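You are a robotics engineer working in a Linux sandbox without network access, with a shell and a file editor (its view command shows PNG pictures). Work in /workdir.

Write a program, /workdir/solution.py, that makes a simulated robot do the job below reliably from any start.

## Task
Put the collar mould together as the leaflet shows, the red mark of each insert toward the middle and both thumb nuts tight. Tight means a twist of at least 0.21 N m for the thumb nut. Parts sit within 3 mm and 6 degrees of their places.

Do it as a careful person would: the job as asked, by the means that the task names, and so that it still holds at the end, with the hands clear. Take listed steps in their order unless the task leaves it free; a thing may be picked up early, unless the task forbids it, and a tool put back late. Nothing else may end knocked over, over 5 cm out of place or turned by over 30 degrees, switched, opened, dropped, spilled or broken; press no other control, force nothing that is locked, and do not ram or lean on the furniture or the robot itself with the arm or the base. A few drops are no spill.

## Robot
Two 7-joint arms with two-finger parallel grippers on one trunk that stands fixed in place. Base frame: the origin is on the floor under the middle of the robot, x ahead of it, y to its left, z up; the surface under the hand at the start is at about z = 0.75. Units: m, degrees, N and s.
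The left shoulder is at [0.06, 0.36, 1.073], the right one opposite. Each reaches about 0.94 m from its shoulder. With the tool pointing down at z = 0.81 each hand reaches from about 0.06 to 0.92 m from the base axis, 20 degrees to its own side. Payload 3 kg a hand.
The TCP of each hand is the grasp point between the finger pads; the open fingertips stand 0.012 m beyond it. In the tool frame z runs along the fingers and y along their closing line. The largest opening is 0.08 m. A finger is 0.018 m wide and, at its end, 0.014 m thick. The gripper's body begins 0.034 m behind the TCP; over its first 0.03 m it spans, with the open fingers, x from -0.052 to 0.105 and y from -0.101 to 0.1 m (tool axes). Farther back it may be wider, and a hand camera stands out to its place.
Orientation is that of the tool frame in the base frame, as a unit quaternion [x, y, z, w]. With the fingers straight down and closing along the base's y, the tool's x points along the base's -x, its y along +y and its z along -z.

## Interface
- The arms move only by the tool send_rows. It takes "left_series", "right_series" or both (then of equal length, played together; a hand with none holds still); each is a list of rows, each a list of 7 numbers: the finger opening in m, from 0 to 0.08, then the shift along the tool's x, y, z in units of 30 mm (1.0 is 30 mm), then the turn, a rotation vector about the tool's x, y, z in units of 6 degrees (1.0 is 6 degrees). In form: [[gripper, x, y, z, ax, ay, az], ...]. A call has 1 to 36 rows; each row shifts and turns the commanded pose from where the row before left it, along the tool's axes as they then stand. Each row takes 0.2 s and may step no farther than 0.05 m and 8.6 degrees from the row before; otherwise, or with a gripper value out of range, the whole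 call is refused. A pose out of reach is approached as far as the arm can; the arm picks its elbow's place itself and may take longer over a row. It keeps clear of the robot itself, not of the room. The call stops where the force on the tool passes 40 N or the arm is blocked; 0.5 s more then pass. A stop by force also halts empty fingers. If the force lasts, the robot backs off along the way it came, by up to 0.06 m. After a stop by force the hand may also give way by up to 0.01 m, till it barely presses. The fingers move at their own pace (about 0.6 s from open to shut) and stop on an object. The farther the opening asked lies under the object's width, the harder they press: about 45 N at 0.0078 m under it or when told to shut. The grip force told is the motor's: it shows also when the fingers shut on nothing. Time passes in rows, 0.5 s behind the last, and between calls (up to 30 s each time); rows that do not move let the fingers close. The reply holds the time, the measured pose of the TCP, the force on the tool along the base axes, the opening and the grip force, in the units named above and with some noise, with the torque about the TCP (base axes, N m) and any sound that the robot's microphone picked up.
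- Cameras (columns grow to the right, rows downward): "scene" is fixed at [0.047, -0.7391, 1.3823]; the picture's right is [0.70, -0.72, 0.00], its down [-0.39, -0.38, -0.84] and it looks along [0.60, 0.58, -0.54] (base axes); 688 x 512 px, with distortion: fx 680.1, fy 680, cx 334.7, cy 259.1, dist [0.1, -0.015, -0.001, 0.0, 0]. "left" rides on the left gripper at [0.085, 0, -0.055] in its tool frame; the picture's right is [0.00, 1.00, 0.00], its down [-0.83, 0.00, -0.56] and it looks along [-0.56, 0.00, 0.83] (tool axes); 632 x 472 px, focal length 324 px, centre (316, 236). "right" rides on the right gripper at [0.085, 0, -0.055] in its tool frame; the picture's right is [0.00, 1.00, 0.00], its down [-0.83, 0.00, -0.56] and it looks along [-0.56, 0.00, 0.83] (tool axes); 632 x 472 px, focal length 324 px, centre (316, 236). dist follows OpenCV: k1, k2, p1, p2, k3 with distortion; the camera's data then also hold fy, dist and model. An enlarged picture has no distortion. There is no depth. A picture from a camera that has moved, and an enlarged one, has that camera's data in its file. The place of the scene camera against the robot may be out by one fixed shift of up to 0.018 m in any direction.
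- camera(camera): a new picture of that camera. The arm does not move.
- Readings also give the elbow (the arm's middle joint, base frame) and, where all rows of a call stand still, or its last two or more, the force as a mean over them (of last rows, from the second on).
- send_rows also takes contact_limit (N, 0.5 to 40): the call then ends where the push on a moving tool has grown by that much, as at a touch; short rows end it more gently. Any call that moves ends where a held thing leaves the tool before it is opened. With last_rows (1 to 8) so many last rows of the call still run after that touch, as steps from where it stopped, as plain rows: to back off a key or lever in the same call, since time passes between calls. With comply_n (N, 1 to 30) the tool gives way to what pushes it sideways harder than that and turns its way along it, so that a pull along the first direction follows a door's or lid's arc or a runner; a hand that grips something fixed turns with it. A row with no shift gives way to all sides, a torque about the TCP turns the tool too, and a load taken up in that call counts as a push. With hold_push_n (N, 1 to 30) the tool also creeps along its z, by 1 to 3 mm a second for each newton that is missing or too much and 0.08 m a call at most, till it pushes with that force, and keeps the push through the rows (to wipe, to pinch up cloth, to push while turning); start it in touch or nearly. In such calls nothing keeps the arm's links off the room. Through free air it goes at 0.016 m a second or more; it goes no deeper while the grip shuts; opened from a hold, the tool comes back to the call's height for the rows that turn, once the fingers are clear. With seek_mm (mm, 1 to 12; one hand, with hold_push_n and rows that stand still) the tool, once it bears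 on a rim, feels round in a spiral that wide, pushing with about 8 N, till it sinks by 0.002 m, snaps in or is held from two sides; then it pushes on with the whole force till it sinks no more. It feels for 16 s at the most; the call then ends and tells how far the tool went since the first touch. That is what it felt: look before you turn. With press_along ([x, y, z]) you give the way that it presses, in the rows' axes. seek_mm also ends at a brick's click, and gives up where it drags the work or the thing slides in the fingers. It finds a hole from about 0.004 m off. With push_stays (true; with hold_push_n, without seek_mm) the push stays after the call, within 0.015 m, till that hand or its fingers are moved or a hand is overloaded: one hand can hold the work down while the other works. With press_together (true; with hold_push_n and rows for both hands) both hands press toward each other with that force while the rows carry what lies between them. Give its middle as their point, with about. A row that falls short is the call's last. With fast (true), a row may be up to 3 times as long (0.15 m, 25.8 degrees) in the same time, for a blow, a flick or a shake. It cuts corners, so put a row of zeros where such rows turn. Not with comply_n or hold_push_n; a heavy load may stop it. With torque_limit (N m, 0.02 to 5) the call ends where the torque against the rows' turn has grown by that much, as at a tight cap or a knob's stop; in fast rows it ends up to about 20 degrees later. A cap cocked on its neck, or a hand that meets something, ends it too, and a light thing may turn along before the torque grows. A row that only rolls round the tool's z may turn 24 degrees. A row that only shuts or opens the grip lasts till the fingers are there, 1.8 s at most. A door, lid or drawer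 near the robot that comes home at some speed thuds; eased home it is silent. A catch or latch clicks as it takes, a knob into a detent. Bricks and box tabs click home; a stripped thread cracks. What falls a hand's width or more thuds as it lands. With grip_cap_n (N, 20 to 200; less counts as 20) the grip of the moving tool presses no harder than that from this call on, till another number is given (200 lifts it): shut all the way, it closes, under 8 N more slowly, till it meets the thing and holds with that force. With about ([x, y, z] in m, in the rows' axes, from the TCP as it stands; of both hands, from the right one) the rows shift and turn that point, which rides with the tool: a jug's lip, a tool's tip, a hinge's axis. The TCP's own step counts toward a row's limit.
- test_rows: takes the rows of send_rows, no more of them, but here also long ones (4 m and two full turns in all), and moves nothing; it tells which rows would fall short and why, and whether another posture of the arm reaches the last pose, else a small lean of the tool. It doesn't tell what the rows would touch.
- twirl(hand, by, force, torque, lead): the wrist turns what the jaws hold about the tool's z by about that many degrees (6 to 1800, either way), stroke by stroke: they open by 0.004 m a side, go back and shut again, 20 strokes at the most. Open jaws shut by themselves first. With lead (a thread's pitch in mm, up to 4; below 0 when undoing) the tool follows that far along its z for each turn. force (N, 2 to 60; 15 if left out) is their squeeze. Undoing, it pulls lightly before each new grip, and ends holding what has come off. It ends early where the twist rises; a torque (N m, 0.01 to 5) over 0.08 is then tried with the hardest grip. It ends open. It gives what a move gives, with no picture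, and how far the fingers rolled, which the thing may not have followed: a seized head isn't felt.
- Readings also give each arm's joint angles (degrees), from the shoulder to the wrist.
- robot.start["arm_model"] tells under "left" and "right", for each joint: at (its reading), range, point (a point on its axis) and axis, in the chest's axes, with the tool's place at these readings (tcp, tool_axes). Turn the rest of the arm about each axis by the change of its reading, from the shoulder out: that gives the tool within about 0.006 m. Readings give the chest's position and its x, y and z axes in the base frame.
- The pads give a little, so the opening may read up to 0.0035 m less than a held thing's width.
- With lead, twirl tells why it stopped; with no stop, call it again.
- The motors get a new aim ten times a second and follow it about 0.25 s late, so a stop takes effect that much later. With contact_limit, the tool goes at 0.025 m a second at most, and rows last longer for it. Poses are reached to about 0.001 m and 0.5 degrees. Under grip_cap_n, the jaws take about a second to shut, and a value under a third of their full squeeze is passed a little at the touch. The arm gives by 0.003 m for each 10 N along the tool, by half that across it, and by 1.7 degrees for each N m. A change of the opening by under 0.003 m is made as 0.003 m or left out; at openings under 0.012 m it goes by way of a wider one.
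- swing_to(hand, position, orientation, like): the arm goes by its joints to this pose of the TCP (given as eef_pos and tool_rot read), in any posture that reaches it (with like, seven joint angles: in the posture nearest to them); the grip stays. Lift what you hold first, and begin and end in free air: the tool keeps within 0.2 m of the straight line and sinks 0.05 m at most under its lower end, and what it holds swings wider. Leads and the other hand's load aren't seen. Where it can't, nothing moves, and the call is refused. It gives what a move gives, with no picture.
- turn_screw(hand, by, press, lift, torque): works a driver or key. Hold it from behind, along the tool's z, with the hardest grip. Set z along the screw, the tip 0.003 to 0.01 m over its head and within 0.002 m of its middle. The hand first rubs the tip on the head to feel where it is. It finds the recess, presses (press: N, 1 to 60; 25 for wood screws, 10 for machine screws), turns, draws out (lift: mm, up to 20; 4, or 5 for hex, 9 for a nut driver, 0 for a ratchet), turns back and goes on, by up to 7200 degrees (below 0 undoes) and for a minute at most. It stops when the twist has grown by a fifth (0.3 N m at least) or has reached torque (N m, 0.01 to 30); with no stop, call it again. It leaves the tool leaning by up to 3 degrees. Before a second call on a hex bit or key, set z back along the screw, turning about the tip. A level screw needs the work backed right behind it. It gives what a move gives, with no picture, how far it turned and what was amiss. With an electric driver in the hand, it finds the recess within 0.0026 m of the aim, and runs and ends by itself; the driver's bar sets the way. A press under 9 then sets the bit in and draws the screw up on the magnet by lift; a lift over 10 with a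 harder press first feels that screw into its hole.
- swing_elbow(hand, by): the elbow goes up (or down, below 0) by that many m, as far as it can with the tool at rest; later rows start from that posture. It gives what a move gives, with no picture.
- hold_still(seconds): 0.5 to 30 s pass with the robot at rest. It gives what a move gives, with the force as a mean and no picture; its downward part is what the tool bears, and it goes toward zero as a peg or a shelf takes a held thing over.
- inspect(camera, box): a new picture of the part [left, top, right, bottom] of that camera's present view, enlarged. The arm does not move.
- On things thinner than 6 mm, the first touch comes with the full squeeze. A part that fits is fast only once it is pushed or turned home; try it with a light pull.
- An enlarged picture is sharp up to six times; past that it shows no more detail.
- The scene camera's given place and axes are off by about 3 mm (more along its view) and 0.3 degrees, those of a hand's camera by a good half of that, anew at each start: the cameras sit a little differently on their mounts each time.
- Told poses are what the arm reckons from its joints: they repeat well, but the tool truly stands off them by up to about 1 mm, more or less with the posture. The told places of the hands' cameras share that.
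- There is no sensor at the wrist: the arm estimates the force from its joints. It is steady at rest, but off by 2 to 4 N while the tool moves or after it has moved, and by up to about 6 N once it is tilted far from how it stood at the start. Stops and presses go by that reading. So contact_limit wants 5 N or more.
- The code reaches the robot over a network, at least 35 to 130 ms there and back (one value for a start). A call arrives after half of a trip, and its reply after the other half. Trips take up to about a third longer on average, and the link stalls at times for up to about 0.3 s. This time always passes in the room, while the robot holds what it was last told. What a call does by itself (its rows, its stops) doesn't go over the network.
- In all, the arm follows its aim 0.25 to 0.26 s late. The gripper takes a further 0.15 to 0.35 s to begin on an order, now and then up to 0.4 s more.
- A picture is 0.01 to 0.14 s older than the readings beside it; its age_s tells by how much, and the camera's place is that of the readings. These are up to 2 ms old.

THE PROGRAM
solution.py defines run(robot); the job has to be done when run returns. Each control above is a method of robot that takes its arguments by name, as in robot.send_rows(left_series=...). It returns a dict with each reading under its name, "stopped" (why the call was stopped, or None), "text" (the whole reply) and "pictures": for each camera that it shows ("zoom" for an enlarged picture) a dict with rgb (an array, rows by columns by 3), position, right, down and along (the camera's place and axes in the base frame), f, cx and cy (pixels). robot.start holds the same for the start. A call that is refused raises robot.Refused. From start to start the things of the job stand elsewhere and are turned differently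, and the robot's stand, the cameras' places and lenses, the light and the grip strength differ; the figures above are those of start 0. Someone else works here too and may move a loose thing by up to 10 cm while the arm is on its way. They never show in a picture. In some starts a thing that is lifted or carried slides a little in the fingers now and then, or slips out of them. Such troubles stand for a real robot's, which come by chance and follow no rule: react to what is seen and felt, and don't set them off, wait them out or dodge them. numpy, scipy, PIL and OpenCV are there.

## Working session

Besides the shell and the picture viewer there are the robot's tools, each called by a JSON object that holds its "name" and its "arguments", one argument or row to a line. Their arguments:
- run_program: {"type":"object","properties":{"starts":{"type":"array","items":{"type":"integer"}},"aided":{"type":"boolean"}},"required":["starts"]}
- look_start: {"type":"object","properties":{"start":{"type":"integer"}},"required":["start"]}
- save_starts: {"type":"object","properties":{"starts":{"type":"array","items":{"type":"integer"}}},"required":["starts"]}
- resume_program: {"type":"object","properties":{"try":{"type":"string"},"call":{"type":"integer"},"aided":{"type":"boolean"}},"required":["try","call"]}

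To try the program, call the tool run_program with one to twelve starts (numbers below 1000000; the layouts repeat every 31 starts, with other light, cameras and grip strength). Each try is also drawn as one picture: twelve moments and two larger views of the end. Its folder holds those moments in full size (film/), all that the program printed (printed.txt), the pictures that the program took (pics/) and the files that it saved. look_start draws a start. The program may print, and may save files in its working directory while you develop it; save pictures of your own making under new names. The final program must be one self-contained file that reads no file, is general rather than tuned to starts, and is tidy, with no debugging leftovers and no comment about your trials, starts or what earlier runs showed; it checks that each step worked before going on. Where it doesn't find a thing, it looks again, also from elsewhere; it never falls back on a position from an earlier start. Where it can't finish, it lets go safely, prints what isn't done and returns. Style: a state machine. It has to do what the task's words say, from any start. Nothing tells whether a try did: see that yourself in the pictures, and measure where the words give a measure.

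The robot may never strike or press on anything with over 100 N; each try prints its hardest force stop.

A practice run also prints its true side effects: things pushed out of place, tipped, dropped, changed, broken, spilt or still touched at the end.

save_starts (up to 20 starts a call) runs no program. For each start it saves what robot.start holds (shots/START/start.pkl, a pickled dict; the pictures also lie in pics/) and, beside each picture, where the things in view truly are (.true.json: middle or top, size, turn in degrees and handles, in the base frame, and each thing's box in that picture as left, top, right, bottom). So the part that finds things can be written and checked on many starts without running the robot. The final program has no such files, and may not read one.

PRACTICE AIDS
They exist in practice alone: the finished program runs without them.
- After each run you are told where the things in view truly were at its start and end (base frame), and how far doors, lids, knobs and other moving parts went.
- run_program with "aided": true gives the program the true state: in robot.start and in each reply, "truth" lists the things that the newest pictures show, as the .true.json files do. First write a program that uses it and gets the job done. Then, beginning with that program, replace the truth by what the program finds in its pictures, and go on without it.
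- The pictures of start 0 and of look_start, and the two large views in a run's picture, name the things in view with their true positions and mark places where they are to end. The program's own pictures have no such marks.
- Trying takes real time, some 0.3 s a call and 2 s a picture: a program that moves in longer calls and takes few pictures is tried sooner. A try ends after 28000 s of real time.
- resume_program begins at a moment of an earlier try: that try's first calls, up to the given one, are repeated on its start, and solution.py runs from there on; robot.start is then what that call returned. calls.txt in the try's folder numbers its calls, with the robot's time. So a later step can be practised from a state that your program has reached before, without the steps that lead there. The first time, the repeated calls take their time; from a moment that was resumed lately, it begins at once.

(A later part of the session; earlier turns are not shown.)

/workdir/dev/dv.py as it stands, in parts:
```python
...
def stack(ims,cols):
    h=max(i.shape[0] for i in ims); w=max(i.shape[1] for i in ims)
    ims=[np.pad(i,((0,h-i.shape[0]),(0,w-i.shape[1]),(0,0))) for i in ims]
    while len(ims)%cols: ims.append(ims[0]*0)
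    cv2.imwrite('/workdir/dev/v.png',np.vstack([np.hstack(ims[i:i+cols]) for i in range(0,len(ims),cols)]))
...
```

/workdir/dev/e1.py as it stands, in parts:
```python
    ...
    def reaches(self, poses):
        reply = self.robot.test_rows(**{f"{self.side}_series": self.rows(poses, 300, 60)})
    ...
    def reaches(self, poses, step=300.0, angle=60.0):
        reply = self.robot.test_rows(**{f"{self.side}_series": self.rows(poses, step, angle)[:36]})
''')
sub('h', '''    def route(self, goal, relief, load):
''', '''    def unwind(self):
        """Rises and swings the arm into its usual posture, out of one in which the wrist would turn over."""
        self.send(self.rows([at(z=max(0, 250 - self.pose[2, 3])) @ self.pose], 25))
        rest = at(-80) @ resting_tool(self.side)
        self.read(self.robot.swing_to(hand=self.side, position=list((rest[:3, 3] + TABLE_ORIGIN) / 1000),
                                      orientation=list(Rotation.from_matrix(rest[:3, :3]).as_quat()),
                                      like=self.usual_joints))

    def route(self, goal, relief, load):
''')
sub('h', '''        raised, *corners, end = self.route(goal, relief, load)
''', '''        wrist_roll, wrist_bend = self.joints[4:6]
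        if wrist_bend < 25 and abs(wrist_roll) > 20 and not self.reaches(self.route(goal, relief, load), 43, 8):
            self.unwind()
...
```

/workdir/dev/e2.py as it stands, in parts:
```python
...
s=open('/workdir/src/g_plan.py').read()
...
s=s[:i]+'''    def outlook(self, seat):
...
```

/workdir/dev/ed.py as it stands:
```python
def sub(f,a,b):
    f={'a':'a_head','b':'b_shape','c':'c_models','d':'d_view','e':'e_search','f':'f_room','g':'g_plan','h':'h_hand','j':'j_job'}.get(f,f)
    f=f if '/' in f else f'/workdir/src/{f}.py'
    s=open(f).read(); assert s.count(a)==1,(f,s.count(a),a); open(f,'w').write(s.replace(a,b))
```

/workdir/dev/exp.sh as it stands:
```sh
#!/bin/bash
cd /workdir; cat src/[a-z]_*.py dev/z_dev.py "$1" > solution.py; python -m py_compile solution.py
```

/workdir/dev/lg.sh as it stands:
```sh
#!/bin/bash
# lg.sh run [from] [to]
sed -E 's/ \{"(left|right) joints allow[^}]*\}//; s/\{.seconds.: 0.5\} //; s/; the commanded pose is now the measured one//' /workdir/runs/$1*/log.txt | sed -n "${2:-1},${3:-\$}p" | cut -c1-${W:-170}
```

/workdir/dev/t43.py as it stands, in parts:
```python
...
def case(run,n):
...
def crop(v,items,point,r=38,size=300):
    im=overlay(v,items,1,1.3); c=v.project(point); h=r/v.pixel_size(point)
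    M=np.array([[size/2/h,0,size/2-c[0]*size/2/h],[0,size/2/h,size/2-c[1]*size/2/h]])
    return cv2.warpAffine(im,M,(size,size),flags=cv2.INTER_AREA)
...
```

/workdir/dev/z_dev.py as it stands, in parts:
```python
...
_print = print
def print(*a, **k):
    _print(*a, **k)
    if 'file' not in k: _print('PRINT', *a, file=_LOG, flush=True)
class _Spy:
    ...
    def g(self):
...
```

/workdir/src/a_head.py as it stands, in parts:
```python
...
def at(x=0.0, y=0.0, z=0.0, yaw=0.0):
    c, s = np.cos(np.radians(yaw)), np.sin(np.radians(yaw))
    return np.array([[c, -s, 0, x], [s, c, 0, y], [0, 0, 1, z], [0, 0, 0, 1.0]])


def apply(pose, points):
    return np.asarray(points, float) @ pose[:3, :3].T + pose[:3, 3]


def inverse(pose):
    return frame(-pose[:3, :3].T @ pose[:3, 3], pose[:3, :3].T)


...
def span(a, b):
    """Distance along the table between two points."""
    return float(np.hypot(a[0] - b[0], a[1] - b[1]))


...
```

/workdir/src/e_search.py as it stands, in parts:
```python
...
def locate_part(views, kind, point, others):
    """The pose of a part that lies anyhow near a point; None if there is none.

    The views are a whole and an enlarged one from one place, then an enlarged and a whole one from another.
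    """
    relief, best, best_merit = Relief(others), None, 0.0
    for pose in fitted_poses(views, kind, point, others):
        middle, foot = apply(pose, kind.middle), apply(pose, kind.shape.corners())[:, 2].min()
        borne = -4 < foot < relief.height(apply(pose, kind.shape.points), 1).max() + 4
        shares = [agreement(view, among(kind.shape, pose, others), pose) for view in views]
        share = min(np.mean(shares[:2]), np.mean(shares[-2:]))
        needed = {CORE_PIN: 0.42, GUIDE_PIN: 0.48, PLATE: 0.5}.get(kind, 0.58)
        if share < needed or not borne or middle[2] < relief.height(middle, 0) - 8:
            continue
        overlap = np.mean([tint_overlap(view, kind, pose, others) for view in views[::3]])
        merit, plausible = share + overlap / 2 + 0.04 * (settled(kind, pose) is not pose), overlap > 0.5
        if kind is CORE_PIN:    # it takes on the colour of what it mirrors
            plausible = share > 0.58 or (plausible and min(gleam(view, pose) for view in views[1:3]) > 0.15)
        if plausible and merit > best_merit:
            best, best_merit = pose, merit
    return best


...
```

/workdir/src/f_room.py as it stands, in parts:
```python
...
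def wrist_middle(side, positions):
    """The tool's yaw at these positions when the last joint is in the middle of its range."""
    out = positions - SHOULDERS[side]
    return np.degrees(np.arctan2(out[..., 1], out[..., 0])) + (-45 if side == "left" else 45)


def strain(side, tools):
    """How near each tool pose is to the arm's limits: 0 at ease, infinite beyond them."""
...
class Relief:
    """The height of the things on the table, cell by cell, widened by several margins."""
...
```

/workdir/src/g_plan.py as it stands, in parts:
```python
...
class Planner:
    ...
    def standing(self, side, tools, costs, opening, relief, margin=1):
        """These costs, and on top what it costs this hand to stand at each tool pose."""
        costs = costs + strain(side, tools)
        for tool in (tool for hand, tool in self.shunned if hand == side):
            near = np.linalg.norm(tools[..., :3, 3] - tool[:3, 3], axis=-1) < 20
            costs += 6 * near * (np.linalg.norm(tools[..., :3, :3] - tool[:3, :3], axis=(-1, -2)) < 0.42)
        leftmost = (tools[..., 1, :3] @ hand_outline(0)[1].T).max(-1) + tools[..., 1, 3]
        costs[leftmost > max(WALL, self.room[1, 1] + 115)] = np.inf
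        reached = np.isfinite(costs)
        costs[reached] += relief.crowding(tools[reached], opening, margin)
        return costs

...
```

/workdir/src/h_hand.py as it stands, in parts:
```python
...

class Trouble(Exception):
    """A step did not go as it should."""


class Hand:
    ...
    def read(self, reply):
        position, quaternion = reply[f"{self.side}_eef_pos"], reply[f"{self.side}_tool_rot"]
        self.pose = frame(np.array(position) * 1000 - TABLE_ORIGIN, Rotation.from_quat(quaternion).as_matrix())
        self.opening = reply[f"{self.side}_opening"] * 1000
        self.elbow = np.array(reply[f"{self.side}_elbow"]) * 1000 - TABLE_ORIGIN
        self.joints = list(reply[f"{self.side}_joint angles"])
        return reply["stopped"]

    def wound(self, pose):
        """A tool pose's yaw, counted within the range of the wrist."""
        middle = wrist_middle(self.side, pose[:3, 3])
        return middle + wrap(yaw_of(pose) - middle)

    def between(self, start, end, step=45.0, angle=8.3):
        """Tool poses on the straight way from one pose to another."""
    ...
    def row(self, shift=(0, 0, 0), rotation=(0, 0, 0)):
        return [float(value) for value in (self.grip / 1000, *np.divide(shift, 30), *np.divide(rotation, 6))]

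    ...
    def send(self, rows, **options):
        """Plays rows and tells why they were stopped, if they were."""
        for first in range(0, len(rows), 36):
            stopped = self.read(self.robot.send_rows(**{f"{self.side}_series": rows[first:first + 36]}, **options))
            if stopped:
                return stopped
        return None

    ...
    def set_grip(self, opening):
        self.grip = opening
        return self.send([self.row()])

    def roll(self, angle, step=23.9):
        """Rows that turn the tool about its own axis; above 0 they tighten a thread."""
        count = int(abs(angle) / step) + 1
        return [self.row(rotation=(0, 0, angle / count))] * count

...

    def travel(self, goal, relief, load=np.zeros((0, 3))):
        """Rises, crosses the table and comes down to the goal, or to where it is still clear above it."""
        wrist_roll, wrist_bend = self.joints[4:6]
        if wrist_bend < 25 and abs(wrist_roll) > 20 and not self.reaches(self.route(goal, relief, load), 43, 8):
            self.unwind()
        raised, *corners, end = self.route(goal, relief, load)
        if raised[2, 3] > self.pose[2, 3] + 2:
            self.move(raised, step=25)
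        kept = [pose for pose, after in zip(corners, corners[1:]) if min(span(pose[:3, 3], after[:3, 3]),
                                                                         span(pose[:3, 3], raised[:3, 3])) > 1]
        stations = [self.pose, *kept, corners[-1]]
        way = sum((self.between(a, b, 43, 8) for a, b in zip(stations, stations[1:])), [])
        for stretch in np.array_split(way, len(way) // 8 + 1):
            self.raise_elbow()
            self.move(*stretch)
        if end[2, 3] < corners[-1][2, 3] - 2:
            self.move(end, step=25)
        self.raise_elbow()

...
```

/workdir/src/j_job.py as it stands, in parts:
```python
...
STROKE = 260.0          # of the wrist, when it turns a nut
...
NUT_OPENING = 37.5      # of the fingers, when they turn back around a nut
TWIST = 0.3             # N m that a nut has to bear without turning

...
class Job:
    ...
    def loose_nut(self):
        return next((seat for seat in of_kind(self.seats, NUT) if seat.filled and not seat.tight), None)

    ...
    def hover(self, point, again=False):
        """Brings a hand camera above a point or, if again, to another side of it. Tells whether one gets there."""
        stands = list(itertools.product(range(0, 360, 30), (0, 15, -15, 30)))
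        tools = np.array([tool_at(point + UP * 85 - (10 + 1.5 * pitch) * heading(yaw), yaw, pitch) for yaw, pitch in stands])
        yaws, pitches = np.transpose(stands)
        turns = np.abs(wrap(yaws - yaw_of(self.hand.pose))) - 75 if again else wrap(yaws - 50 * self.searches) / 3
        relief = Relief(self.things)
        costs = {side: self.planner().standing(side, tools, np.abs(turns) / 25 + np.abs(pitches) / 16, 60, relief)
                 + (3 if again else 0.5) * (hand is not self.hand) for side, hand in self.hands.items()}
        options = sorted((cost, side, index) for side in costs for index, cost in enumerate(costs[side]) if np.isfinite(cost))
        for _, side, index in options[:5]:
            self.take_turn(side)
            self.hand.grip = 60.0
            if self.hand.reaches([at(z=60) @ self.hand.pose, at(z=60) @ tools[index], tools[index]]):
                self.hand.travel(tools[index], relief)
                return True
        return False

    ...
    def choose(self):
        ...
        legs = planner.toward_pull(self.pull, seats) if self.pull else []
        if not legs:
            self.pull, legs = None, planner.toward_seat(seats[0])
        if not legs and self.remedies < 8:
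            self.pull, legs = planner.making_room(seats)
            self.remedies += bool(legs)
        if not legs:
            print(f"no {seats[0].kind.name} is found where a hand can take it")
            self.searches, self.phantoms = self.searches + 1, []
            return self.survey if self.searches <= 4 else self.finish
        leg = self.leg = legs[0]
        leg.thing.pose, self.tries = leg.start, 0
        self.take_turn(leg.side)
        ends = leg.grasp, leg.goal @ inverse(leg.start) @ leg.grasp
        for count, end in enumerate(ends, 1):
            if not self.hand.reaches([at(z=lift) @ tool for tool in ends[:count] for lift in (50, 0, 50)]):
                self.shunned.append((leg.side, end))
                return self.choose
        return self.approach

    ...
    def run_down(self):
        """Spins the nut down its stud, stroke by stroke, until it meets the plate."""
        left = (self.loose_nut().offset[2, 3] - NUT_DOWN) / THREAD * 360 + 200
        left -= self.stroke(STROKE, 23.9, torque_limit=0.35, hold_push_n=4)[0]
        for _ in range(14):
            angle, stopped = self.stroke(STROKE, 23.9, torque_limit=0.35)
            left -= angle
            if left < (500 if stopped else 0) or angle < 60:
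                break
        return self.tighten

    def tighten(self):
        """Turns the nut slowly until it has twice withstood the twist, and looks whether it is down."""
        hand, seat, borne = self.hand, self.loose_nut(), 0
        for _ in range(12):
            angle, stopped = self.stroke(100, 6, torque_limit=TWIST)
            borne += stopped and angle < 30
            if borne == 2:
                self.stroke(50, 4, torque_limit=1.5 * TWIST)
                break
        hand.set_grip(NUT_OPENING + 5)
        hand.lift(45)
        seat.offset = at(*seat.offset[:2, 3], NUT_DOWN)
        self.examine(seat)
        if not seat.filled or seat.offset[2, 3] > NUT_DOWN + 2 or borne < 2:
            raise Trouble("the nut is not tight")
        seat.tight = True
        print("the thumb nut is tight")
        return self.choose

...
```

```bash
cd /workdir; ls; cat > dev/tw.py <<'E'
import re,glob,sys
import numpy as np
rows=[]
for f in sorted(glob.glob('/workdir/runs/0*/log.txt')):
    L=open(f).read().split('\n'); cur=None; g=None; last=None
    for i,l in enumerate(L):
        if l.startswith('TAKE_NUT'): cur=[]; rows.append((f.split('/')[-2],cur))
        m=re.search(r'#\d+ .*\(([-\d.]+) ([-\d.]+) ([-\d.]+) y.* g(\d+) F.* T(-?[\d.]+)',l)
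        if m: last=(float(m[3]),int(m[4]),float(m[5]))
        m=re.search(r'STROKE (\d+) turned (-?\d+) stop (\d) nut yaw (\S+) z (\S+)',l)
        if m and cur is not None: cur.append((int(m[1]),int(m[2]),int(m[3]),float(m[4]),float(m[5]))+last)
for run,c in rows:
    if len(c)<6 or c[0][4]<0.819: continue
    y0=(c[0][3]+c[0][1])
    rel=[((s[3]-y0+180)%360-180) for s in c]
    k=[i for i,s in enumerate(c) if s[4]<=0.8135 and -60<rel[i]<15 and i>4]
    print(run,'g',c[0][6],'z %.0f'%c[-1][5],' '.join('%d:%d%s/%.0f/%.2f'%(c[i][0],c[i][1],'s' if c[i][2] else '',rel[i],c[i][7]) for i in k)[:200])
E
python dev/tw.py | sort -k3,3n | head -90
```

```text
__pycache__
build.sh
dev
pics
runs
shots
solution.py
src
src_bak1
src_bak2
src_bak3
src_bak4
src_bak5
src_bak6
start0
038_start65 g 20 z 71 100:100/-19/0.08 100:100/-20/0.05 100:100/-20/0.18 100:93s/-21/-0.02 100:100/-22/0.17 100:100/-22/0.09 100:2s/-22/-0.07 100:44s/-23/-0.10 100:100/-23/0.07
038_start65 g 20 z 72 100:100/-17/0.11 100:100/-18/0.07 100:2s/-18/0.04 100:100/-19/0.19 100:100/-19/0.04 100:100/-20/0.20 100:100/-20/0.10 100:5s/-20/0.01 50:49/-21/0.17
038_start70 g 20 z 71 100:100/-14/0.12 100:30s/-19/0.09 100:1s/-19/0.09 100:3s/-19/-0.01 50:49/-20/0.52
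032_start2 g 21 z 71 100:61s/-20/-0.15 100:61s/-21/0.00 100:2s/-21/-0.13 100:20s/-21/-0.21
033_start22 g 21 z 71 100:57s/-18/0.09 100:100/-19/0.21 100:100/-20/-0.06 100:13s/-20/-0.11 50:50/-21/0.08
033_start22 g 21 z 72 100:99/-9/0.11 100:14s/-13/-0.13 100:17s/-16/-0.06 50:50/-18/0.33
038_start70 g 21 z 71 100:100/-19/0.16 100:24s/-20/-0.08 100:21s/-20/-0.01 50:49/-21/0.12
032_start2 g 22 z 71 100:99/-16/0.15 100:11s/-18/-0.33 100:11s/-18/-0.07
033_start18 g 22 z 71 100:59s/-18/0.05 50:50/-22/0.22
033_start18 g 22 z 72 100:100s/-12/0.18 100:37s/-18/0.04 100:39s/-18/0.12 50:49/-19/0.18
038_start66 g 22 z 71 100:100/-14/0.04 100:100/-23/0.12 100:4s/-23/-0.07 100:100/-24/-0.02 100:7s/-24/-0.12 50:49/-25/0.21
038_start66 g 22 z 71 100:75s/-14/-0.19 100:9s/-16/-0.10 100:13s/-17/-0.19 50:11s/-17/0.02
033_start16 g 23 z 70 100:66s/-14/-0.25 100:6s/-18/0.15 100:5s/-18/0.03 50:50/-19/0.19
033_start16 g 23 z 72 100:45s/2/-0.10 100:18s/-16/-0.11 50:49/-22/0.22
038_start91 g 24 z 71 100:96s/-17/-0.07 100:8s/-23/-0.01 100:30s/-24/-0.04 50:50/-24/0.23
038_start91 g 24 z 71 100:99/-14/-0.07 100:16s/-14/-0.16 100:19s/-19/-0.28 50:49/-20/0.02
038_start76 g 27 z 70 100:100/-11/0.28 100:10s/-20/-0.09 100:11s/-20/0.15 50:10s/-20/-0.09
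038_start76 g 27 z 71 100:99/-14/0.23 100:6s/-18/-0.12 100:3s/-17/-0.24 50:4s/-18/-0.04
038_start62 g 28 z 71 100:92s/-12/0.01 100:9s/-19/0.13 100:54s/-20/0.03 100:100/-20/0.07 100:10s/-20/-0.03 50:36s/-21/0.07
038_start62 g 28 z 72 100:61s/-22/0.06 100:15s/-22/-0.04 100:16s/-23/-0.11 50:50/-23/-0.01
032_start9 g 29 z 72 100:58s/-12/-0.27 100:9s/-13/-0.09
032_start9 g 29 z 72 100:98s/-12/-0.01 100:14s/-16/-0.15 100:14s/-16/-0.16
033_start23 g 29 z 72 100:100/-13/0.16 100:4s/-17/-0.03 100:5s/-18/-0.07 50:8s/-18/0.02
033_start23 g 29 z 72 100:91s/-9/0.09 100:28s/-21/0.07 100:3s/-20/0.07 50:50/-23/0.31
032_start13 g 30 z 72 100:62s/-25/-0.14 100:19s/-26/0.14 100:4s/-26/-0.13
032_start12 g 31 z 71 100:57s/-19/-0.22 100:12s/-19/-0.28
032_start12 g 31 z 71 100:99/-19/0.33 100:13s/-22/-0.13 100:1s/-22/-0.13
032_start13 g 31 z 71 100:54s/-14/-0.13 100:10s/-15/-0.17
033_start26 g 32 z 71 100:100/-17/0.21 100:9s/-18/-0.12 100:10s/-18/0.05 50:49/-22/0.24
033_start26 g 32 z 71 100:89s/-19/-0.29 100:2s/-24/-0.14 100:7s/-25/0.00 50:50/-26/0.12
038_start69 g 33 z 71 100:100/-16/0.11 100:28s/-25/-0.06 100:4s/-25/-0.05 50:5s/-25/0.02
038_start69 g 33 z 71 100:99/-14/0.17 100:22s/-23/0.09 100:21s/-23/0.01 50:21s/-23/0.06
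033_start19 g 34 z 71 100:62s/-23/-0.01 100:14s/-23/0.01 100:16s/-23/-0.13 50:49/-24/0.22
033_start19 g 34 z 72 100:99/-17/0.08 100:17s/-25/-0.15 100:17s/-25/-0.38 50:18s/-26/-0.16
032_start5 g 35 z 72 100:96s/-15/-0.13 100:15s/-24/-0.28 100:2s/-19/-0.22
032_start6 g 35 z 71 100:44s/-6/0.00 100:26s/-26/0.01
032_start6 g 35 z 71 100:46s/-7/0.00 100:10s/-20/-0.29
033_start24 g 35 z 72 100:99/-16/0.09 100:13s/-19/-0.15 100:11s/-17/-0.09 50:15s/-20/-0.04
038_start90 g 35 z 70 100:57s/-16/-0.35 100:11s/-15/-0.23 100:11s/-15/-0.28 50:50/-22/-0.01
038_start90 g 35 z 73 100:68s/-14/-0.22 100:11s/-23/-0.20 100:6s/-22/-0.27 50:10s/-23/-0.11
032_start5 g 36 z 72 100:94s/-18/-0.10 100:3s/-24/-0.22 100:8s/-25/-0.27
033_start24 g 36 z 72 100:88s/-17/-0.01 100:3s/-24/-0.12 100:3s/-24/-0.23 50:49/-26/0.23
033_start30 g 36 z 71 100:95s/-19/0.07 100:1s/-22/-0.07 100:12s/-28/0.01 50:12s/-29/-0.22
033_start30 g 36 z 72 100:100/-13/0.28 100:13s/-15/-0.11 100:16s/-18/-0.07 50:18s/-19/-0.13
038_start82 g 36 z 72 100:92s/-17/-0.23 100:1s/-13/-0.07 100:14s/-15/-0.07 50:22s/-22/-0.17
033_start21 g 37 z 72 100:69s/-24/0.04 100:5s/-26/0.19 100:3s/-26/-0.07 50:6s/-26/0.10
038_start82 g 37 z 72 100:93s/-15/-0.08 100:9s/-20/-0.33 100:6s/-18/-0.22 50:16s/-25/-0.26
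033_start17 g 38 z 72 100:99/-22/0.21 100:7s/-23/-0.43 100:8s/-24/-0.33 50:10s/-25/-0.27
033_start17 g 38 z 72 100:99s/-19/-0.17 100:9s/-20/-0.28 100:1s/-16/-0.19 50:9s/-19/-0.19
033_start21 g 38 z 71 100:54s/-12/0.04 100:20s/-22/0.12 50:49/-25/0.50
038_start89 g 38 z 72 100:95s/-14/-0.14 100:6s/-15/-0.23 100:6s/-12/-0.21 50:24s/-23/-0.19
032_start15 g 39 z 71 100:93s/-19/-0.22 100:0s/-24/0.04 100:1s/-25/-0.10
032_start15 g 39 z 71 100:97s/-21/-0.31 100:2s/-20/-0.30 100:3s/-21/-0.17
033_start29 g 39 z 72 100:95s/-13/0.00 100:12s/-18/-0.12 100:14s/-19/-0.14 50:2s/-17/-0.13
038_start89 g 39 z 71 100:99s/-21/0.06 100:7s/-22/-0.24 100:11s/-25/0.00 50:9s/-25/-0.13
033_start25 g 43 z 71 100:89s/-12/-0.22 100:7s/-14/-0.13 100:2s/-16/0.03 50:22s/-22/-0.20
033_start25 g 43 z 72 100:96s/-19/-0.22 100:2s/-20/-0.10 100:5s/-22/-0.15 50:17s/-31/-0.27
032_start11 g 45 z 70 100:70s/-22/-0.25 100:1s/-23/-0.18 100:3s/-25/-0.19
032_start11 g 45 z 72 100:64s/-17/-0.35 100:2s/-22/-0.17 100:1s/-25/-0.38
```

```bash
cd /workdir; cat dev/t61a.txt dev/t61b.txt; cat > dev/x12.py <<'E'
def run(robot):
    robot = _Spy(robot)
    h = Hand(robot, SIDE); h.grip = 0.0
    def nut():
        ts = [t for t in _T['truth'] if t['name'] == 'thumb nut']
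        t = min(ts, key=lambda t: span(np.array(t['centre']) * 1000, h.pose[:3, 3])); return t['yaw']
    def T(n=1):
        r = robot.hold_still(seconds=n); h.read(r); return r[SIDE + '_torque'][2]
    yaw0 = wrist_middle(SIDE, h.pose[:3, 3]) + 130
    def regrip():
        h.grip = NUT_OPENING; rows = [h.row()] + h.roll(h.wound(h.pose) - yaw0); h.grip = 0.0; h.send(rows + [h.row()])
    def stroke(angle, step, lim):
        y = h.wound(h.pose); s = h.send([h.row()] + h.roll(angle, step), torque_limit=lim); return round(y - h.wound(h.pose)), bool(s)
    T(0.5); _print('nut', nut(), 'grip', robot.start[SIDE + '_grasp_force'])
    for lim in (0.05, 0.08, 0.11, 0.14, 0.17, 0.2):
        out = []
        for k in range(2):
            regrip(); out.append(stroke(24, 6, lim))
        _print('free', lim, out, nut())
    regrip()
    out = []
    for k in range(44):
        h.send(h.roll(2.9)); out.append('%.0f/%.0f/%.2f' % (yaw0 - h.wound(h.pose), nut(), np.mean([T(0.5) for _ in range(3)])))
    _print(' '.join(out))
    for lim in (0.15, 0.2, 0.24, 0.28, 0.32, 0.36):
        out = []
        for k in range(3):
            regrip(); out.append(stroke(48, 6, lim))
        _print('seated', lim, out, nut())
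    regrip()
    r = robot.twirl(hand=SIDE, by=180, force=15, torque=0.4, lead=1.5); h.read(r); _print(r['text'][:900]); _print('twirl', nut())
    h.set_grip(0.0); yaw0 = h.wound(h.pose) + 60
    for lim in (0.3, 0.36, 0.42, 0.5, 0.6):
        out = []
        for k in range(2):
            regrip(); out.append(stroke(140, 23.9, lim))
        _print('fast', lim, out, nut())
SIDE = 'right'
E
dev/exp.sh dev/x12.py
```

```text
038_start63 0 old False new True d 1 tilt 0 0
038_start63 1 old False new True d 1 tilt 0 0
038_start63 2 old False new True d 1 tilt 0 0
038_start63 3 old False new True d 1 tilt 0 0
034_start20 3 old False new True d 1 tilt 0 0
```

{"name": "resume_program", "arguments": {
  "try": "038_start65",
  "call": 273,
  "aided": true
}}

```text
start 65: the program ran to its end; ended at 697 s after 261 calls; force stops 0; side effects: mould nut is still touched; picture: runs/040_start65/film.png
truly, at the start (base frame, m): mould base middle [0.672, -0.081, 0.785], turned -90.0 degrees; cavity insert middle [0.561, -0.081, 0.763], turned -19.0 degrees; core pin middle [0.685, -0.272, 0.774], turned -90.0 degrees; guide pin middle [0.741, -0.415, 0.77], turned 92.0 degrees; cavity insert middle [0.697, 0.126, 0.763], turned -121.0 degrees; core pin middle [0.685, -0.311, 0.774], turned -90.0 degrees; guide pin middle [0.827, -0.366, 0.77], turned 14.0 degrees; cover plate middle [0.773, 0.293, 0.756], turned 26.0 degrees; sprue bush middle [0.763, -0.181, 0.761], turned 80.0 degrees; thumb nut middle [0.604, -0.24, 0.759], turned -23.0 degrees; thumb nut middle [0.537, -0.378, 0.759], turned -35.0 degrees; pin block middle [0.685, -0.356, 0.758], turned -90.0 degrees
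truly, at the end (base frame, m): mould base middle [0.672, -0.082, 0.785], turned -90.0 degrees; cavity insert middle [0.672, -0.118, 0.779], turned 90.0 degrees; core pin middle [0.672, -0.118, 0.786], turned -88.0 degrees; guide pin middle [0.672, -0.156, 0.786], turned 92.0 degrees; cavity insert middle [0.672, -0.046, 0.779], turned -90.0 degrees; core pin middle [0.672, -0.046, 0.786], turned -88.0 degrees; guide pin middle [0.672, -0.008, 0.786], turned 29.0 degrees; cover plate middle [0.671, -0.082, 0.798], turned 90.0 degrees; sprue bush middle [0.671, -0.083, 0.804], turned 95.0 degrees; thumb nut middle [0.672, -0.18, 0.813], turned -55.0 degrees; thumb nut middle [0.537, -0.378, 0.759], turned -35.0 degrees; pin block middle [0.685, -0.356, 0.758], turned -90.0 degrees; leaflet middle [0.913, -0.086, 0.883], turned -92.0 degrees
nut -36.0 grip 20.2
free 0.05 [(3, True), (1, True)] -40.0
free 0.08 [(15, True), (24, False)] -79.0
free 0.11 [(17, True), (24, False)] -121.0
free 0.14 [(24, False), (3, True)] -148.0
free 0.17 [(24, False), (24, False)] 166.0
free 0.2 [(24, False), (24, False)] 117.0
3/114/0.05 6/111/0.04 9/108/0.03 11/105/0.09 14/102/-0.05 17/99/0.03 20/96/0.03 23/93/-0.04 26/90/0.01 29/87/-0.06 32/84/-0.02 35/81/-0.04 38/78/0.02 40/75/0.01 44/72/-0.02 46/69/0.03 49/66/0.08 52/63/0.03 55/60/-0.08 58/57/0.08 61/54/-0.00 64/51/0.05 66/49/-0.01 69/45/-0.02 73/42/0.02 75/39/-0.04 78/36/0.03 81/34/-0.02 84/31/-0.03 87/28/0.03 90/25/0.02 93/22/-0.01 96/19/0.03 98/16/0.00 101/13/0.04 104/10/0.01 107/7/-0.04 110/5/-0.09 113/2/-0.11 116/-1/0.11 119/-4/0.00 121/-7/0.00 124/-10/-0.05 127/-13/-0.02
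seated 0.15 [(16, True), (2, True), (5, True)] -26.0
seated 0.2 [(16, True), (9, True), (11, True)] -32.0
seated 0.24 [(15, True), (15, True), (14, True)] -35.0
seated 0.28 [(16, True), (48, False), (43, True)] -38.0
seated 0.32 [(48, False), (48, False), (48, False)] -39.0
seated 0.36 [(48, False), (48, False), (48, False)] -40.0
time: 633.8
left_eef_pos: [0.6009, 0.2894, 1.1317]
left_tool_rot: [0.0, 1.0, 0.0, 0.002]
left_ft_force: [0.8, -0.5, -0.8]
left_mean force: [1.0, -0.8, -0.18]
left_torque: [0.05, 0.36, -0.07]
left_opening: 0.0749
left_grasp_force: 0.2
left_joint angles: [27.0, -2.8, -19.2, 112.7, -1.1, 69.7, 8.2]
left_elbow: [0.128, 0.356, 1.392]
right_eef_pos: [0.6731, -0.1791, 0.8215]
right_tool_rot: [-0.101, 0.995, 0.0, 0.002]
right_ft_force: [1.1, -0.5, 0.1]
right_mean force: [1.21, -0.39, 0.17]
right_torque: [-0.07, -0.01, 0.03]
right_opening: 0.0475
right_grasp_force: 0.1
right_joint angles: [17.3, 35.6, -0.8, 106.8, 0.7, 37.5, 4.4]
right_elbow: [0.3, -0.287, 1.2819]
chest position: [-0.0, -0.0001, 1.073]
chest axes: [[1.0, 0.0, 0.0], [0.0, 1.0, 0.0], [0.0, 0.0, 1.0]]
fingers rolled: 180.0
strokes: 2
twirl -41.0
fast 0.3 [(140, False), (140, False)] -46.0
fast 0.36 [(140, False), (140, False)] -51.0
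fast 0.42 [(140, False), (140, False)] -53.0
fast 0.5 [(140, False), (140, False)] -53.0
fast 0.6 [(140, False), (140, False)] -55.0
```

```bash
cd /workdir; W=200 dev/lg.sh 038_start89 | grep -A44 -m1 "^RUN_DOWN" | head -60;  cat dev/t61a.txt dev/t61b.txt
```

```text
RUN_DOWN t=269 call 258
  #259 274.1 l send_12 {'torque_limit': 0.35, 'hold_push_n': 4} (744.8 81.1 79.1 y162.4 t0.1) o29.7 g38 F[-2  2  4] T0.09 el[355 297 448]   
    STROKE 260 turned 260 stop 0 nut yaw -4.0 z 0.82
  #260 278.4 l send_13  (745.1 81.2 78.6 y63.3 t0.3) o30.0 g39 F[2 0 0] T0.02 el[315 199 448]   
  #261 281.4 l send_12 {'torque_limit': 0.35} (745.0 81.1 77.5 y162.8 t0.1) o30.0 g39 F[-1  0  3] T-0.06 el[356 297 446]   
    STROKE 260 turned 260 stop 0 nut yaw 96.0 z 0.819
  #262 285.8 l send_13  (745.1 80.8 76.5 y63.1 t0.3) o30.0 g39 F[0 1 0] T0.06 el[316 199 446]   
  #263 288.8 l send_12 {'torque_limit': 0.35} (745.1 81.1 75.4 y162.8 t0.2) o30.0 g39 F[ 0 -1  1] T-0.05 el[356 297 445]   
    STROKE 260 turned 260 stop 0 nut yaw -164.0 z 0.818
  #264 292.9 l send_13  (745.3 81.7 75.5 y63.3 t0.3) o30.5 g38 F[0 0 0] T-0.13 el[317 199 445]   
  #265 297.5 l send_12 {'torque_limit': 0.35} (744.2 81.3 74.6 y163.0 t0.3) o30.5 g39 F[-6  2  2] T-0.10 el[356 298 445]   
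    STROKE 260 turned 260 stop 0 nut yaw -65.0 z 0.817
  #266 301.9 l send_13  (745.0 80.7 74.7 y62.9 t0.3) o30.2 g39 F[-2  0  0] T-0.07 el[316 199 446]   
  #267 305.2 l send_12 {'torque_limit': 0.35} (745.3 81.1 73.5 y162.6 t0.1) o30.2 g39 F[0 2 0] T-0.03 el[357 298 444]   
    STROKE 260 turned 260 stop 0 nut yaw 35.0 z 0.816
  #268 309.6 l send_13  (745.2 81.4 74.0 y62.9 t0.3) o30.0 g39 F[-1  0  0] T0.11 el[317 199 445]   
  #269 312.7 l send_12 {'torque_limit': 0.35} (744.6 81.2 72.8 y163.1 t0.1) o30.0 g39 F[ 0  1 -1] T-0.01 el[358 301 443]   
    STROKE 260 turned 260 stop 0 nut yaw 135.0 z 0.815
  #270 316.7 l send_13  (745.4 81.5 72.6 y62.7 t0.3) o30.0 g39 F[-1  2  0] T0.11 el[317 199 444]   
  #271 319.6 l send_12 {'torque_limit': 0.35} (744.6 81.4 71.3 y162.3 t0.2) o30.0 g39 F[-8  0  0] T-0.05 el[358 301 442]   
    STROKE 260 turned 261 stop 0 nut yaw -125.0 z 0.814
  #272 324.4 l send_13  (745.2 81.3 72.2 y63.2 t0.4) o30.0 g39 F[2 0 0] T-0.17 el[318 200 444]   
  #273 329.8 l send_12 {'torque_limit': 0.35} (744.8 81.2 70.9 y163.1 t0.2) o30.0 g39 F[ 0  1 -3] T-0.06 el[359 302 441]   
    STROKE 260 turned 260 stop 0 nut yaw -26.0 z 0.813
TIGHTEN t=330 call 273
  #274 334.3 l send_13  (745.4 81.5 72.9 y62.9 t0.4) o30.2 g39 F[-4  2  1] T-0.04 el[319 204 446]   
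  #275 339.0 l send_18 {'torque_limit': 0.3} (745.0 81.0 72.5 y-31.9 t0.1) o30.2 g39 F[-1  3  1] T-0.14 el[334 239 453]  stopped in row 18 (left hand): the torque grew by the amount asked 
    STROKE 100 turned 95 stop 1 nut yaw -118.0 z 0.813
  #276 342.0 l send_6  (745.0 80.9 72.8 y63.3 t0.1) o30.2 g39 F[-2  2  1] T-0.02 el[319 204 446]   
  #277 343.2 l send_18 {'torque_limit': 0.3} (745.0 80.9 72.7 y56.6 t0.0) o30.2 g39 F[-4  0  2] T-0.23 el[320 207 447]  stopped in row 4 (left hand): the torque grew by the amount asked 
    STROKE 100 turned 6 stop 1 nut yaw -119.0 z 0.813
  #278 345.4 l send_3  (745.1 81.2 72.8 y62.9 t0.0) o30.2 g39 F[-3  2  3] T-0.22 el[319 205 446]   
  #279 346.6 l send_18 {'torque_limit': 0.3} (745.0 80.9 72.6 y56.7 t0.0) o30.0 g40 F[1 0 0] T-0.21 el[320 207 447]  stopped in row 4 (left hand): the torque grew by the amount asked 
    STROKE 100 turned 6 stop 1 nut yaw -116.0 z 0.813
  #280 348.0 l send_3  (745.1 81.2 72.6 y63.1 t0.0) o30.2 g39 F[-1  2  1] T-0.13 el[320 205 446]   
  #281 350.9 l send_14 {'torque_limit': 0.44999999999999996} (745.0 81.0 72.5 y38.5 t0.1) o29.7 g39 F[ 0  1 -1] T-0.19 el[324 215 449]  stopped in row 8 (left hand): the torque grew by the amount aske
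    STROKE 50 turned 24 stop 1 nut yaw -127.0 z 0.813
  #282 351.8 l send_1  (745.0 80.9 72.5 y39.0 t0.1) o42.8 g0 F[-1  0 -1] T-0.10 el[324 214 449]   
  #283 353.2 l send_4  (745.0 81.5 117.0 y39.2 t0.2) o42.8 g0 F[ 0  0 -1] T-0.11 el[314 219 471]   
  #284 354.4 l hold_0 (745.1 81.4 117.1 y39.0 t0.0) o42.8 g0 F[ 0  0 -1] T-0.10 el[314 219 471]   
    fit v[65] n2210 (651.9 110.6 -0.7 y162.9 t0.0) moved [ 0.1  0.3 -0.7] share 0.75
    fit v[65, 66] n184 (745.4 81.4 52.7 y162.9 t0.3) moved [-0.4 -0.2 -0.6] share 0.81
    fit v[65, 66] n184 (745.4 81.4 52.7 y162.9 t0.3) moved [-0.4 -0.2 -0.6] share 0.81
PRINT the thumb nut is tight
CHOOSE t=354 call 286
038_start63 0 old False new True d 1 tilt 0 0
038_start63 1 old False new True d 1 tilt 0 0
038_start63 2 old False new True d 1 tilt 0 0
038_start63 3 old False new True d 1 tilt 0 0
038_start63 33 old False new False d 24 tilt 0 
038_start63 35 old False new False d 12 tilt 0 
038_start63 36 old False new True d 1 tilt 0 0
038_start63 37 old False new False d 23 tilt 0 
038_start63 41 old False new True d 1 tilt 0 0
038_start63 48 old False new True d 1 tilt 0 0
038_start63 67 old False new False d 12 tilt 0 
038_start63 69 old False new False d 24 tilt 0 
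038_start63 70 old False new True d 1 tilt 0 0
038_start63 75 old False new True d 1 tilt 0 0
029_start0 11 old True new True d 2 tilt 74 71
029_start0 12 old False new True d 3 tilt 74 78
029_start0 13 old True new True d 1 tilt 74 73
029_start0 14 old True new True d 2 tilt 75 68
029_start0 15 old False new True d 1 tilt 75 76
029_start0 22 old True new True d 1 tilt 75 74
029_start0 26 old True new True d 1 tilt 75 77
029_start0 29 old False new True d 1 tilt 75 73
029_start0 32 old True new True d 0 tilt 75 74
029_start0 38 old True new True d 1 tilt 75 74
029_start15 24 old True new False d 25 tilt 0 
029_start2 3 old True new True d 1 tilt 103 79
029_start2 4 old False new True d 451 tilt 103 86
029_start2 5 old True new True d 1 tilt 103 77
029_start2 6 old True new True d 1 tilt 90 90
030_start11 1 old False new False d 2 tilt 76 
030_start11 2 old True new True d 0 tilt 76 75
030_start5 0 old True new True d 1 tilt 90 90
030_start5 3 old True new True d 1 tilt 90 91
030_start5 4 old True new True d 2 tilt 90 84
030_start9 1 old True new True d 0 tilt 90 90
034_start20 3 old False new True d 1 tilt 0 0
034_start20 18 old False new False d 24 tilt 0 
034_start20 21 old False new False d 20 tilt 0 
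034_start20 42 old False new False d 2 tilt 90 
034_start20 45 old True new True d 1 tilt 90 91
034_start20 60 old False new False d 24 tilt 0 
034_start20 84 old True new True d 2 tilt 90 91
034_start5 16 old False new False d 19 tilt 0 
034_start5 19 old True new True d 1 tilt 15 15
034_start5 20 old True new True d 0 tilt 90 90
034_start5 21 old True new True d 1 tilt 90 90
029_start20 51 old False new False d 18 tilt 0 
029_start20 62 old True new False d 19 tilt 0 
```

```bash
cd /workdir; cat > dev/x13.py <<'E'
def run(robot):
    robot = _Spy(robot)
    h = Hand(robot, SIDE); h.grip = 0.0
    def nut():
        ts = [t for t in _T['truth'] if t['name'] == 'thumb nut']
        t = min(ts, key=lambda t: span(np.array(t['centre']) * 1000, h.pose[:3, 3])); return t['yaw']
    def T(n=1):
        r = robot.hold_still(seconds=n); h.read(r); return r[SIDE + '_torque'][2]
    yaw0 = wrist_middle(SIDE, h.pose[:3, 3]) + 130
    def regrip():
        h.grip = NUT_OPENING; rows = [h.row()] + h.roll(h.wound(h.pose) - yaw0); h.grip = 0.0; h.send(rows + [h.row()])
    T(0.5); _print('nut', nut(), 'grip', robot.start[SIDE + '_grasp_force'])
    regrip()
    h.send(h.roll(55, 6))
    out = []
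    for k in range(40):
        r = robot.send_rows(**{SIDE + '_series': h.roll(2.0)}); h.read(r); n0 = nut(); t0 = r[SIDE + '_torque'][2]
        ts = [T(0.5) for _ in range(5)]
        out.append('%.0f n%.0f>%.0f T%.2f %.2f %.2f' % (yaw0 - h.wound(h.pose), n0, nut(), t0, np.mean(ts[:2]), np.mean(ts[2:])))
    _print('\n'.join(out))
    h.set_grip(40); _print('open', nut(), np.mean([T(0.5) for _ in range(5)]), nut())
    h.set_grip(0.0); out = []
    for k in range(30):
        r = robot.send_rows(**{SIDE + '_series': [h.row(rotation=(0, 0, -2.0))]}); h.read(r); n0 = nut(); t0 = r[SIDE + '_torque'][2]
        ts = [T(0.5) for _ in range(3)]
        out.append('%.0f n%.0f T%.2f' % (yaw0 - h.wound(h.pose), nut(), np.mean(ts + [t0])))
    _print(' | '.join(out))
SIDE = 'left'
E
dev/exp.sh dev/x13.py
```

```text
(no output)
```

{"name": "resume_program", "arguments": {
  "try": "038_start89",
  "call": 273,
  "aided": true
}}

```text
start 89: the program ran to its end; ended at 711 s after 370 calls; force stops 0; side effects: mould nut is still touched; picture: runs/041_start89/film.png
truly, at the start (base frame, m): mould base middle [0.651, 0.109, 0.785], turned 163.0 degrees; cavity insert middle [0.745, 0.26, 0.763], turned 87.0 degrees; core pin middle [0.716, -0.02, 0.774], turned -77.0 degrees; guide pin middle [0.643, -0.179, 0.77], turned 134.0 degrees; cavity insert middle [0.763, 0.369, 0.763], turned -51.0 degrees; core pin middle [0.725, -0.058, 0.774], turned -77.0 degrees; guide pin middle [0.647, -0.005, 0.77], turned -64.0 degrees; cover plate middle [0.571, 0.324, 0.756], turned 87.0 degrees; sprue bush middle [0.529, -0.035, 0.761], turned 69.0 degrees; thumb nut middle [0.574, -0.118, 0.759], turned -102.0 degrees; thumb nut middle [0.803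, -0.254, 0.759], turned -46.0 degrees; pin block middle [0.735, -0.102, 0.758], turned -77.0 degrees
truly, at the end (base frame, m): mould base middle [0.651, 0.109, 0.785], turned 163.0 degrees; cavity insert middle [0.617, 0.12, 0.779], turned -17.0 degrees; core pin middle [0.686, 0.098, 0.786], turned -76.0 degrees; guide pin middle [0.581, 0.132, 0.786], turned 133.0 degrees; cavity insert middle [0.686, 0.099, 0.779], turned 164.0 degrees; core pin middle [0.617, 0.12, 0.786], turned -76.0 degrees; guide pin middle [0.722, 0.087, 0.786], turned -66.0 degrees; cover plate middle [0.652, 0.109, 0.798], turned 163.0 degrees; sprue bush middle [0.652, 0.109, 0.804], turned 67.0 degrees; thumb nut middle [0.745, 0.081, 0.813], turned -71.0 degrees; thumb nut middle [0.803, -0.254, 0.759], turned -46.0 degrees; leaflet middle [0.909, 0.12, 0.883], turned -90.0 degrees; pin block middle [0.735, -0.102, 0.758], turned -77.0 degrees
nut -26.0 grip 39.0
57 n-83>-83 T-0.01 0.01 0.02
59 n-85>-85 T0.04 0.04 0.02
61 n-87>-87 T-0.08 -0.10 -0.10
63 n-89>-89 T-0.15 -0.16 -0.15
65 n-91>-91 T-0.12 -0.15 -0.11
67 n-93>-93 T-0.04 -0.07 -0.05
69 n-95>-95 T-0.07 -0.08 -0.12
71 n-97>-97 T-0.10 -0.11 -0.14
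73 n-98>-99 T-0.11 -0.10 -0.09
75 n-101>-101 T0.01 -0.01 -0.00
77 n-103>-103 T-0.11 -0.14 -0.14
79 n-105>-105 T-0.09 -0.11 -0.13
81 n-107>-107 T0.01 0.01 -0.00
83 n-109>-109 T0.19 0.16 0.14
85 n-110>-110 T0.13 0.09 0.08
87 n-112>-112 T0.09 0.05 0.05
89 n-114>-114 T0.11 0.05 0.03
91 n-116>-116 T0.21 0.20 0.12
93 n-118>-118 T0.17 0.15 0.02
95 n-119>-119 T0.22 0.03 -0.04
97 n-120>-120 T0.17 0.02 0.06
99 n-120>-120 T0.24 0.07 -0.05
101 n-120>-120 T0.18 0.05 0.11
103 n-120>-120 T0.08 -0.03 -0.05
105 n-120>-120 T0.08 0.00 -0.09
107 n-121>-121 T0.30 0.06 0.10
109 n-122>-123 T0.36 0.21 0.10
111 n-124>-124 T0.38 0.14 0.29
113 n-125>-126 T0.24 0.06 0.00
115 n-127>-127 T0.45 0.04 0.18
117 n-128>-129 T0.37 0.18 0.02
119 n-130>-130 T0.43 0.04 0.11
121 n-131>-132 T0.32 0.20 0.21
123 n-132>-132 T0.28 0.04 -0.04
125 n-133>-133 T0.15 0.05 -0.14
127 n-133>-133 T0.24 0.20 -0.11
129 n-133>-133 T0.19 -0.03 -0.06
131 n-133>-133 T0.28 0.01 -0.14
133 n-133>-133 T0.09 0.06 -0.16
135 n-133>-133 T0.02 -0.03 -0.31
open -133.0 -0.08 -133.0
133 n-131 T-0.23 | 131 n-129 T-0.24 | 129 n-127 T-0.19 | 127 n-125 T-0.18 | 125 n-123 T-0.23 | 123 n-121 T-0.20 | 121 n-118 T-0.17 | 119 n-116 T-0.12 | 117 n-114 T-0.03 | 115 n-112 T-0.06 | 113 n-110 T-0.18 | 111 n-108 T-0.11 | 109 n-106 T-0.01 | 107 n-104 T0.10 | 105 n-102 T-0.01 | 103 n-100 T0.06 | 101 n-98 T-0.06 | 99 n-96 T-0.03 | 97 n-94 T0.14 | 95 n-92 T0.02 | 93 n-90 T0.01 | 91 n-88 T0.11 | 89 n-86 T-0.03 | 87 n-84 T0.07 | 85 n-82 T0.13 | 83 n-80 T0.06 | 81 n-78 T0.10 | 79 n-76 T0.07 | 77 n-74 T0.01 | 75 n-71 T0.00
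```

```bash
cd /workdir; cat >> dev/tw.py <<'E'
print('----')
n={100:[0,0],260:[0,0]}
for run,c in rows:
    if len(c)<3: continue
    for i,s in enumerate(c[:-1]):
        rest=sum(abs((b[3]-a[3]+180)%360-180) if b[0]!=260 else b[1]*(abs((b[3]-a[3]+b[1]+180)%360-180)<30) for a,b in zip(c[i:],c[i+1:]))
        if rest>35 and s[0] in n:
            n[s[0]][0]+=1; n[s[0]][1]+=s[2]
            if s[2]: print('false',run,s,rest)
print(n)
E
python dev/tw.py | sed -n '/----/,$p'; cat dev/t61b.txt | tail -3; cd dev; cat > t62.py <<'E'
from t43 import *
V,kind,point,O,res,T=case('029_start2',4); r=locate_part(V,kind,point,O); m=apply(r,kind.middle); print(m,T)
stack([crop(V[1],[(kind.shape,r)],m),crop(V[2],[(kind.shape,r)],m)],2)
E
python t62.py
```

```text
----
false 032_start11 (260, 164, 1, -155.0, 0.815, 70.1, 45, -0.16) 470.0
false 033_start18 (260, 99, 1, -51.0, 0.816, 71.4, 22, 0.2) 781.0
false 033_start18 (100, 38, 1, -29.0, 0.814, 71.3, 22, 0.06) 443.0
false 033_start26 (100, 65, 1, 117.0, 0.814, 71.6, 32, 0.12) 296.0
{100: [78, 2], 260: [447, 2]}
034_start5 21 old True new True d 1 tilt 90 90
029_start20 51 old False new False d 18 tilt 0 
029_start20 62 old True new False d 19 tilt 0 
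[496.8  408.89   4.1 ] [(array([690.,   3.,  44.]), 103), (array([699., -62.,  36.]), 0)]
```

View /workdir/dev/v.png

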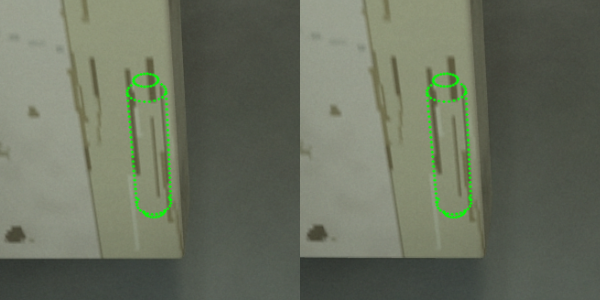

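```bash
cd /workdir/dev; python - <<'E'
from ed import sub
sub('e','plausible = share > 0.58 or','plausible = share > 0.6 or')
sub('j','TWIST = 0.3             # N m that a nut has to bear without turning','TWIST = 0.26            # N m that a nut has to bear without turning')
sub('j','''        """Turns the nut slowly until it has twice withstood the twist, and looks whether it is down."""
        hand, seat, borne = self.hand, self.loose_nut(), 0
        for _ in range(12):
            angle, stopped = self.stroke(100, 6, torque_limit=TWIST)
            borne += stopped and angle < 30
            if borne == 2:
                self.stroke(50, 4, torque_limit=1.5 * TWIST)
                break
''','''        """Turns the nut slowly until it has twice withstood the twist, then firmly, and looks whether it is down."""
        hand, seat, borne = self.hand, self.loose_nut(), 0
        for _ in range(14):
            angle, stopped = self.stroke(100, 6, torque_limit=TWIST)
            borne += stopped and angle < 35
            if borne == 2:
                break
        for step in (5, BRISK, BRISK, BRISK):   # a weak grip that slips in a slow stroke still drives a brisk one
            if self.stroke(110, step, torque_limit=1.6 * TWIST)[1]:
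                break
''')
sub('j','self.stroke(STROKE, 23.9, torque_limit=0.35, hold_push_n=4)','self.stroke(STROKE, BRISK, torque_limit=0.35, hold_push_n=4)')
sub('j','self.stroke(STROKE, 23.9, torque_limit=0.35)','self.stroke(STROKE, BRISK, torque_limit=0.35)')
sub('h','def roll(self, angle, step=23.9):','def roll(self, angle, step=BRISK):')
sub('h','''class Trouble(Exception):''','''BRISK = 23.9            # the most that the wrist rolls in one row


class Trouble(Exception):''')
# route-based reach tests
sub('h','''    def route(self, goal, relief, load):
        """The lowest way over the things on the table to a pose above the goal."""
        options = []
        for limit in max(self.pose[0, 3], goal[0, 3]) - np.array([0, 50, 100, 150, 220, 300]):
            corners = [self.pose, *(at(x=min(0, limit - pose[0, 3])) @ pose for pose in (self.pose, goal)), goal]
            legs = [self.between(a, b, 15, 6) for a, b in zip(corners, corners[1:])]
            way = np.array([self.pose] + sum(legs, []))
''','''    def route(self, start, goal, relief, load=NO_LOAD):
        """The corners of the lowest way over the things on the table to a pose above the goal."""
        options = []
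        for limit in max(start[0, 3], goal[0, 3]) - np.array([0, 50, 100, 150, 220, 300]):
            corners = [start, *(at(x=min(0, limit - pose[0, 3])) @ pose for pose in (start, goal)), goal]
            legs = [self.between(a, b, 15, 6) for a, b in zip(corners, corners[1:])]
            way = np.array([start] + sum(legs, []))
''')
sub('h','''BRISK = 23.9            # the most that the wrist rolls in one row
''','''BRISK = 23.9            # the most that the wrist rolls in one row
NO_LOAD = np.zeros((0, 3))
''')
sub('h','def travel(self, goal, relief, load=np.zeros((0, 3))):','def travel(self, goal, relief, load=NO_LOAD):')
sub('h','not self.reaches(self.route(goal, relief, load), 43, 8):','not self.reaches(self.route(self.pose, goal, relief, load), 43, 8):')
sub('h','raised, *corners, end = self.route(goal, relief, load)','raised, *corners, end = self.route(self.pose, goal, relief, load)')
sub('j','''            if self.hand.reaches([at(z=60) @ self.hand.pose, at(z=60) @ tools[index], tools[index]]):''',
'''            if self.hand.reaches(self.hand.route(self.hand.pose, tools[index], relief)):''')
sub('j','''        ends = leg.grasp, leg.goal @ inverse(leg.start) @ leg.grasp
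        for count, end in enumerate(ends, 1):
            if not self.hand.reaches([at(z=lift) @ tool for tool in ends[:count] for lift in (50, 0, 50)]):
''','''        way, relief = [self.hand.pose], Relief(self.things)
        for end in leg.grasp, leg.goal @ inverse(leg.start) @ leg.grasp:
            way += self.hand.route(way[-1], at(z=50) @ end, relief) + [end]
            if not self.hand.reaches(way[1:]):
''')
sub('j','''            self.searches, self.phantoms = self.searches + 1, []
''','''            self.searches, self.phantoms, self.shunned = self.searches + 1, [], []
''')
sub('g','''        costs = costs + strain(side, tools)
        for tool in (tool for hand, tool in self.shunned if hand == side):
            near = np.linalg.norm(tools[..., :3, 3] - tool[:3, 3], axis=-1) < 20
            costs += 6 * near * (np.linalg.norm(tools[..., :3, :3] - tool[:3, :3], axis=(-1, -2)) < 0.42)
''','''        failures = sum((np.linalg.norm(tools[..., :3, 3] - tool[:3, 3], axis=-1) < 20)
                       & (np.linalg.norm(tools[..., :3, :3] - tool[:3, :3], axis=(-1, -2)) < 0.42)
                       for hand, tool in self.shunned if hand == side)
        costs = costs + strain(side, tools) + np.where(failures < 3, 6 * failures, np.inf)
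''')
E
grep -n "route(" ../src/*.py ../dev/x8.py ../dev/x10.py
```

```text
../src/h_hand.py:110:    def route(self, start, goal, relief, load=NO_LOAD):
../src/h_hand.py:128:        if wrist_bend < 25 and abs(wrist_roll) > 20 and not self.reaches(self.route(self.pose, goal, relief, load), 43, 8):
../src/h_hand.py:130:        raised, *corners, end = self.route(self.pose, goal, relief, load)
../src/j_job.py:110:            if self.hand.reaches(self.hand.route(self.hand.pose, tools[index], relief)):
../src/j_job.py:295:            way += self.hand.route(way[-1], at(z=50) @ end, relief) + [end]
```

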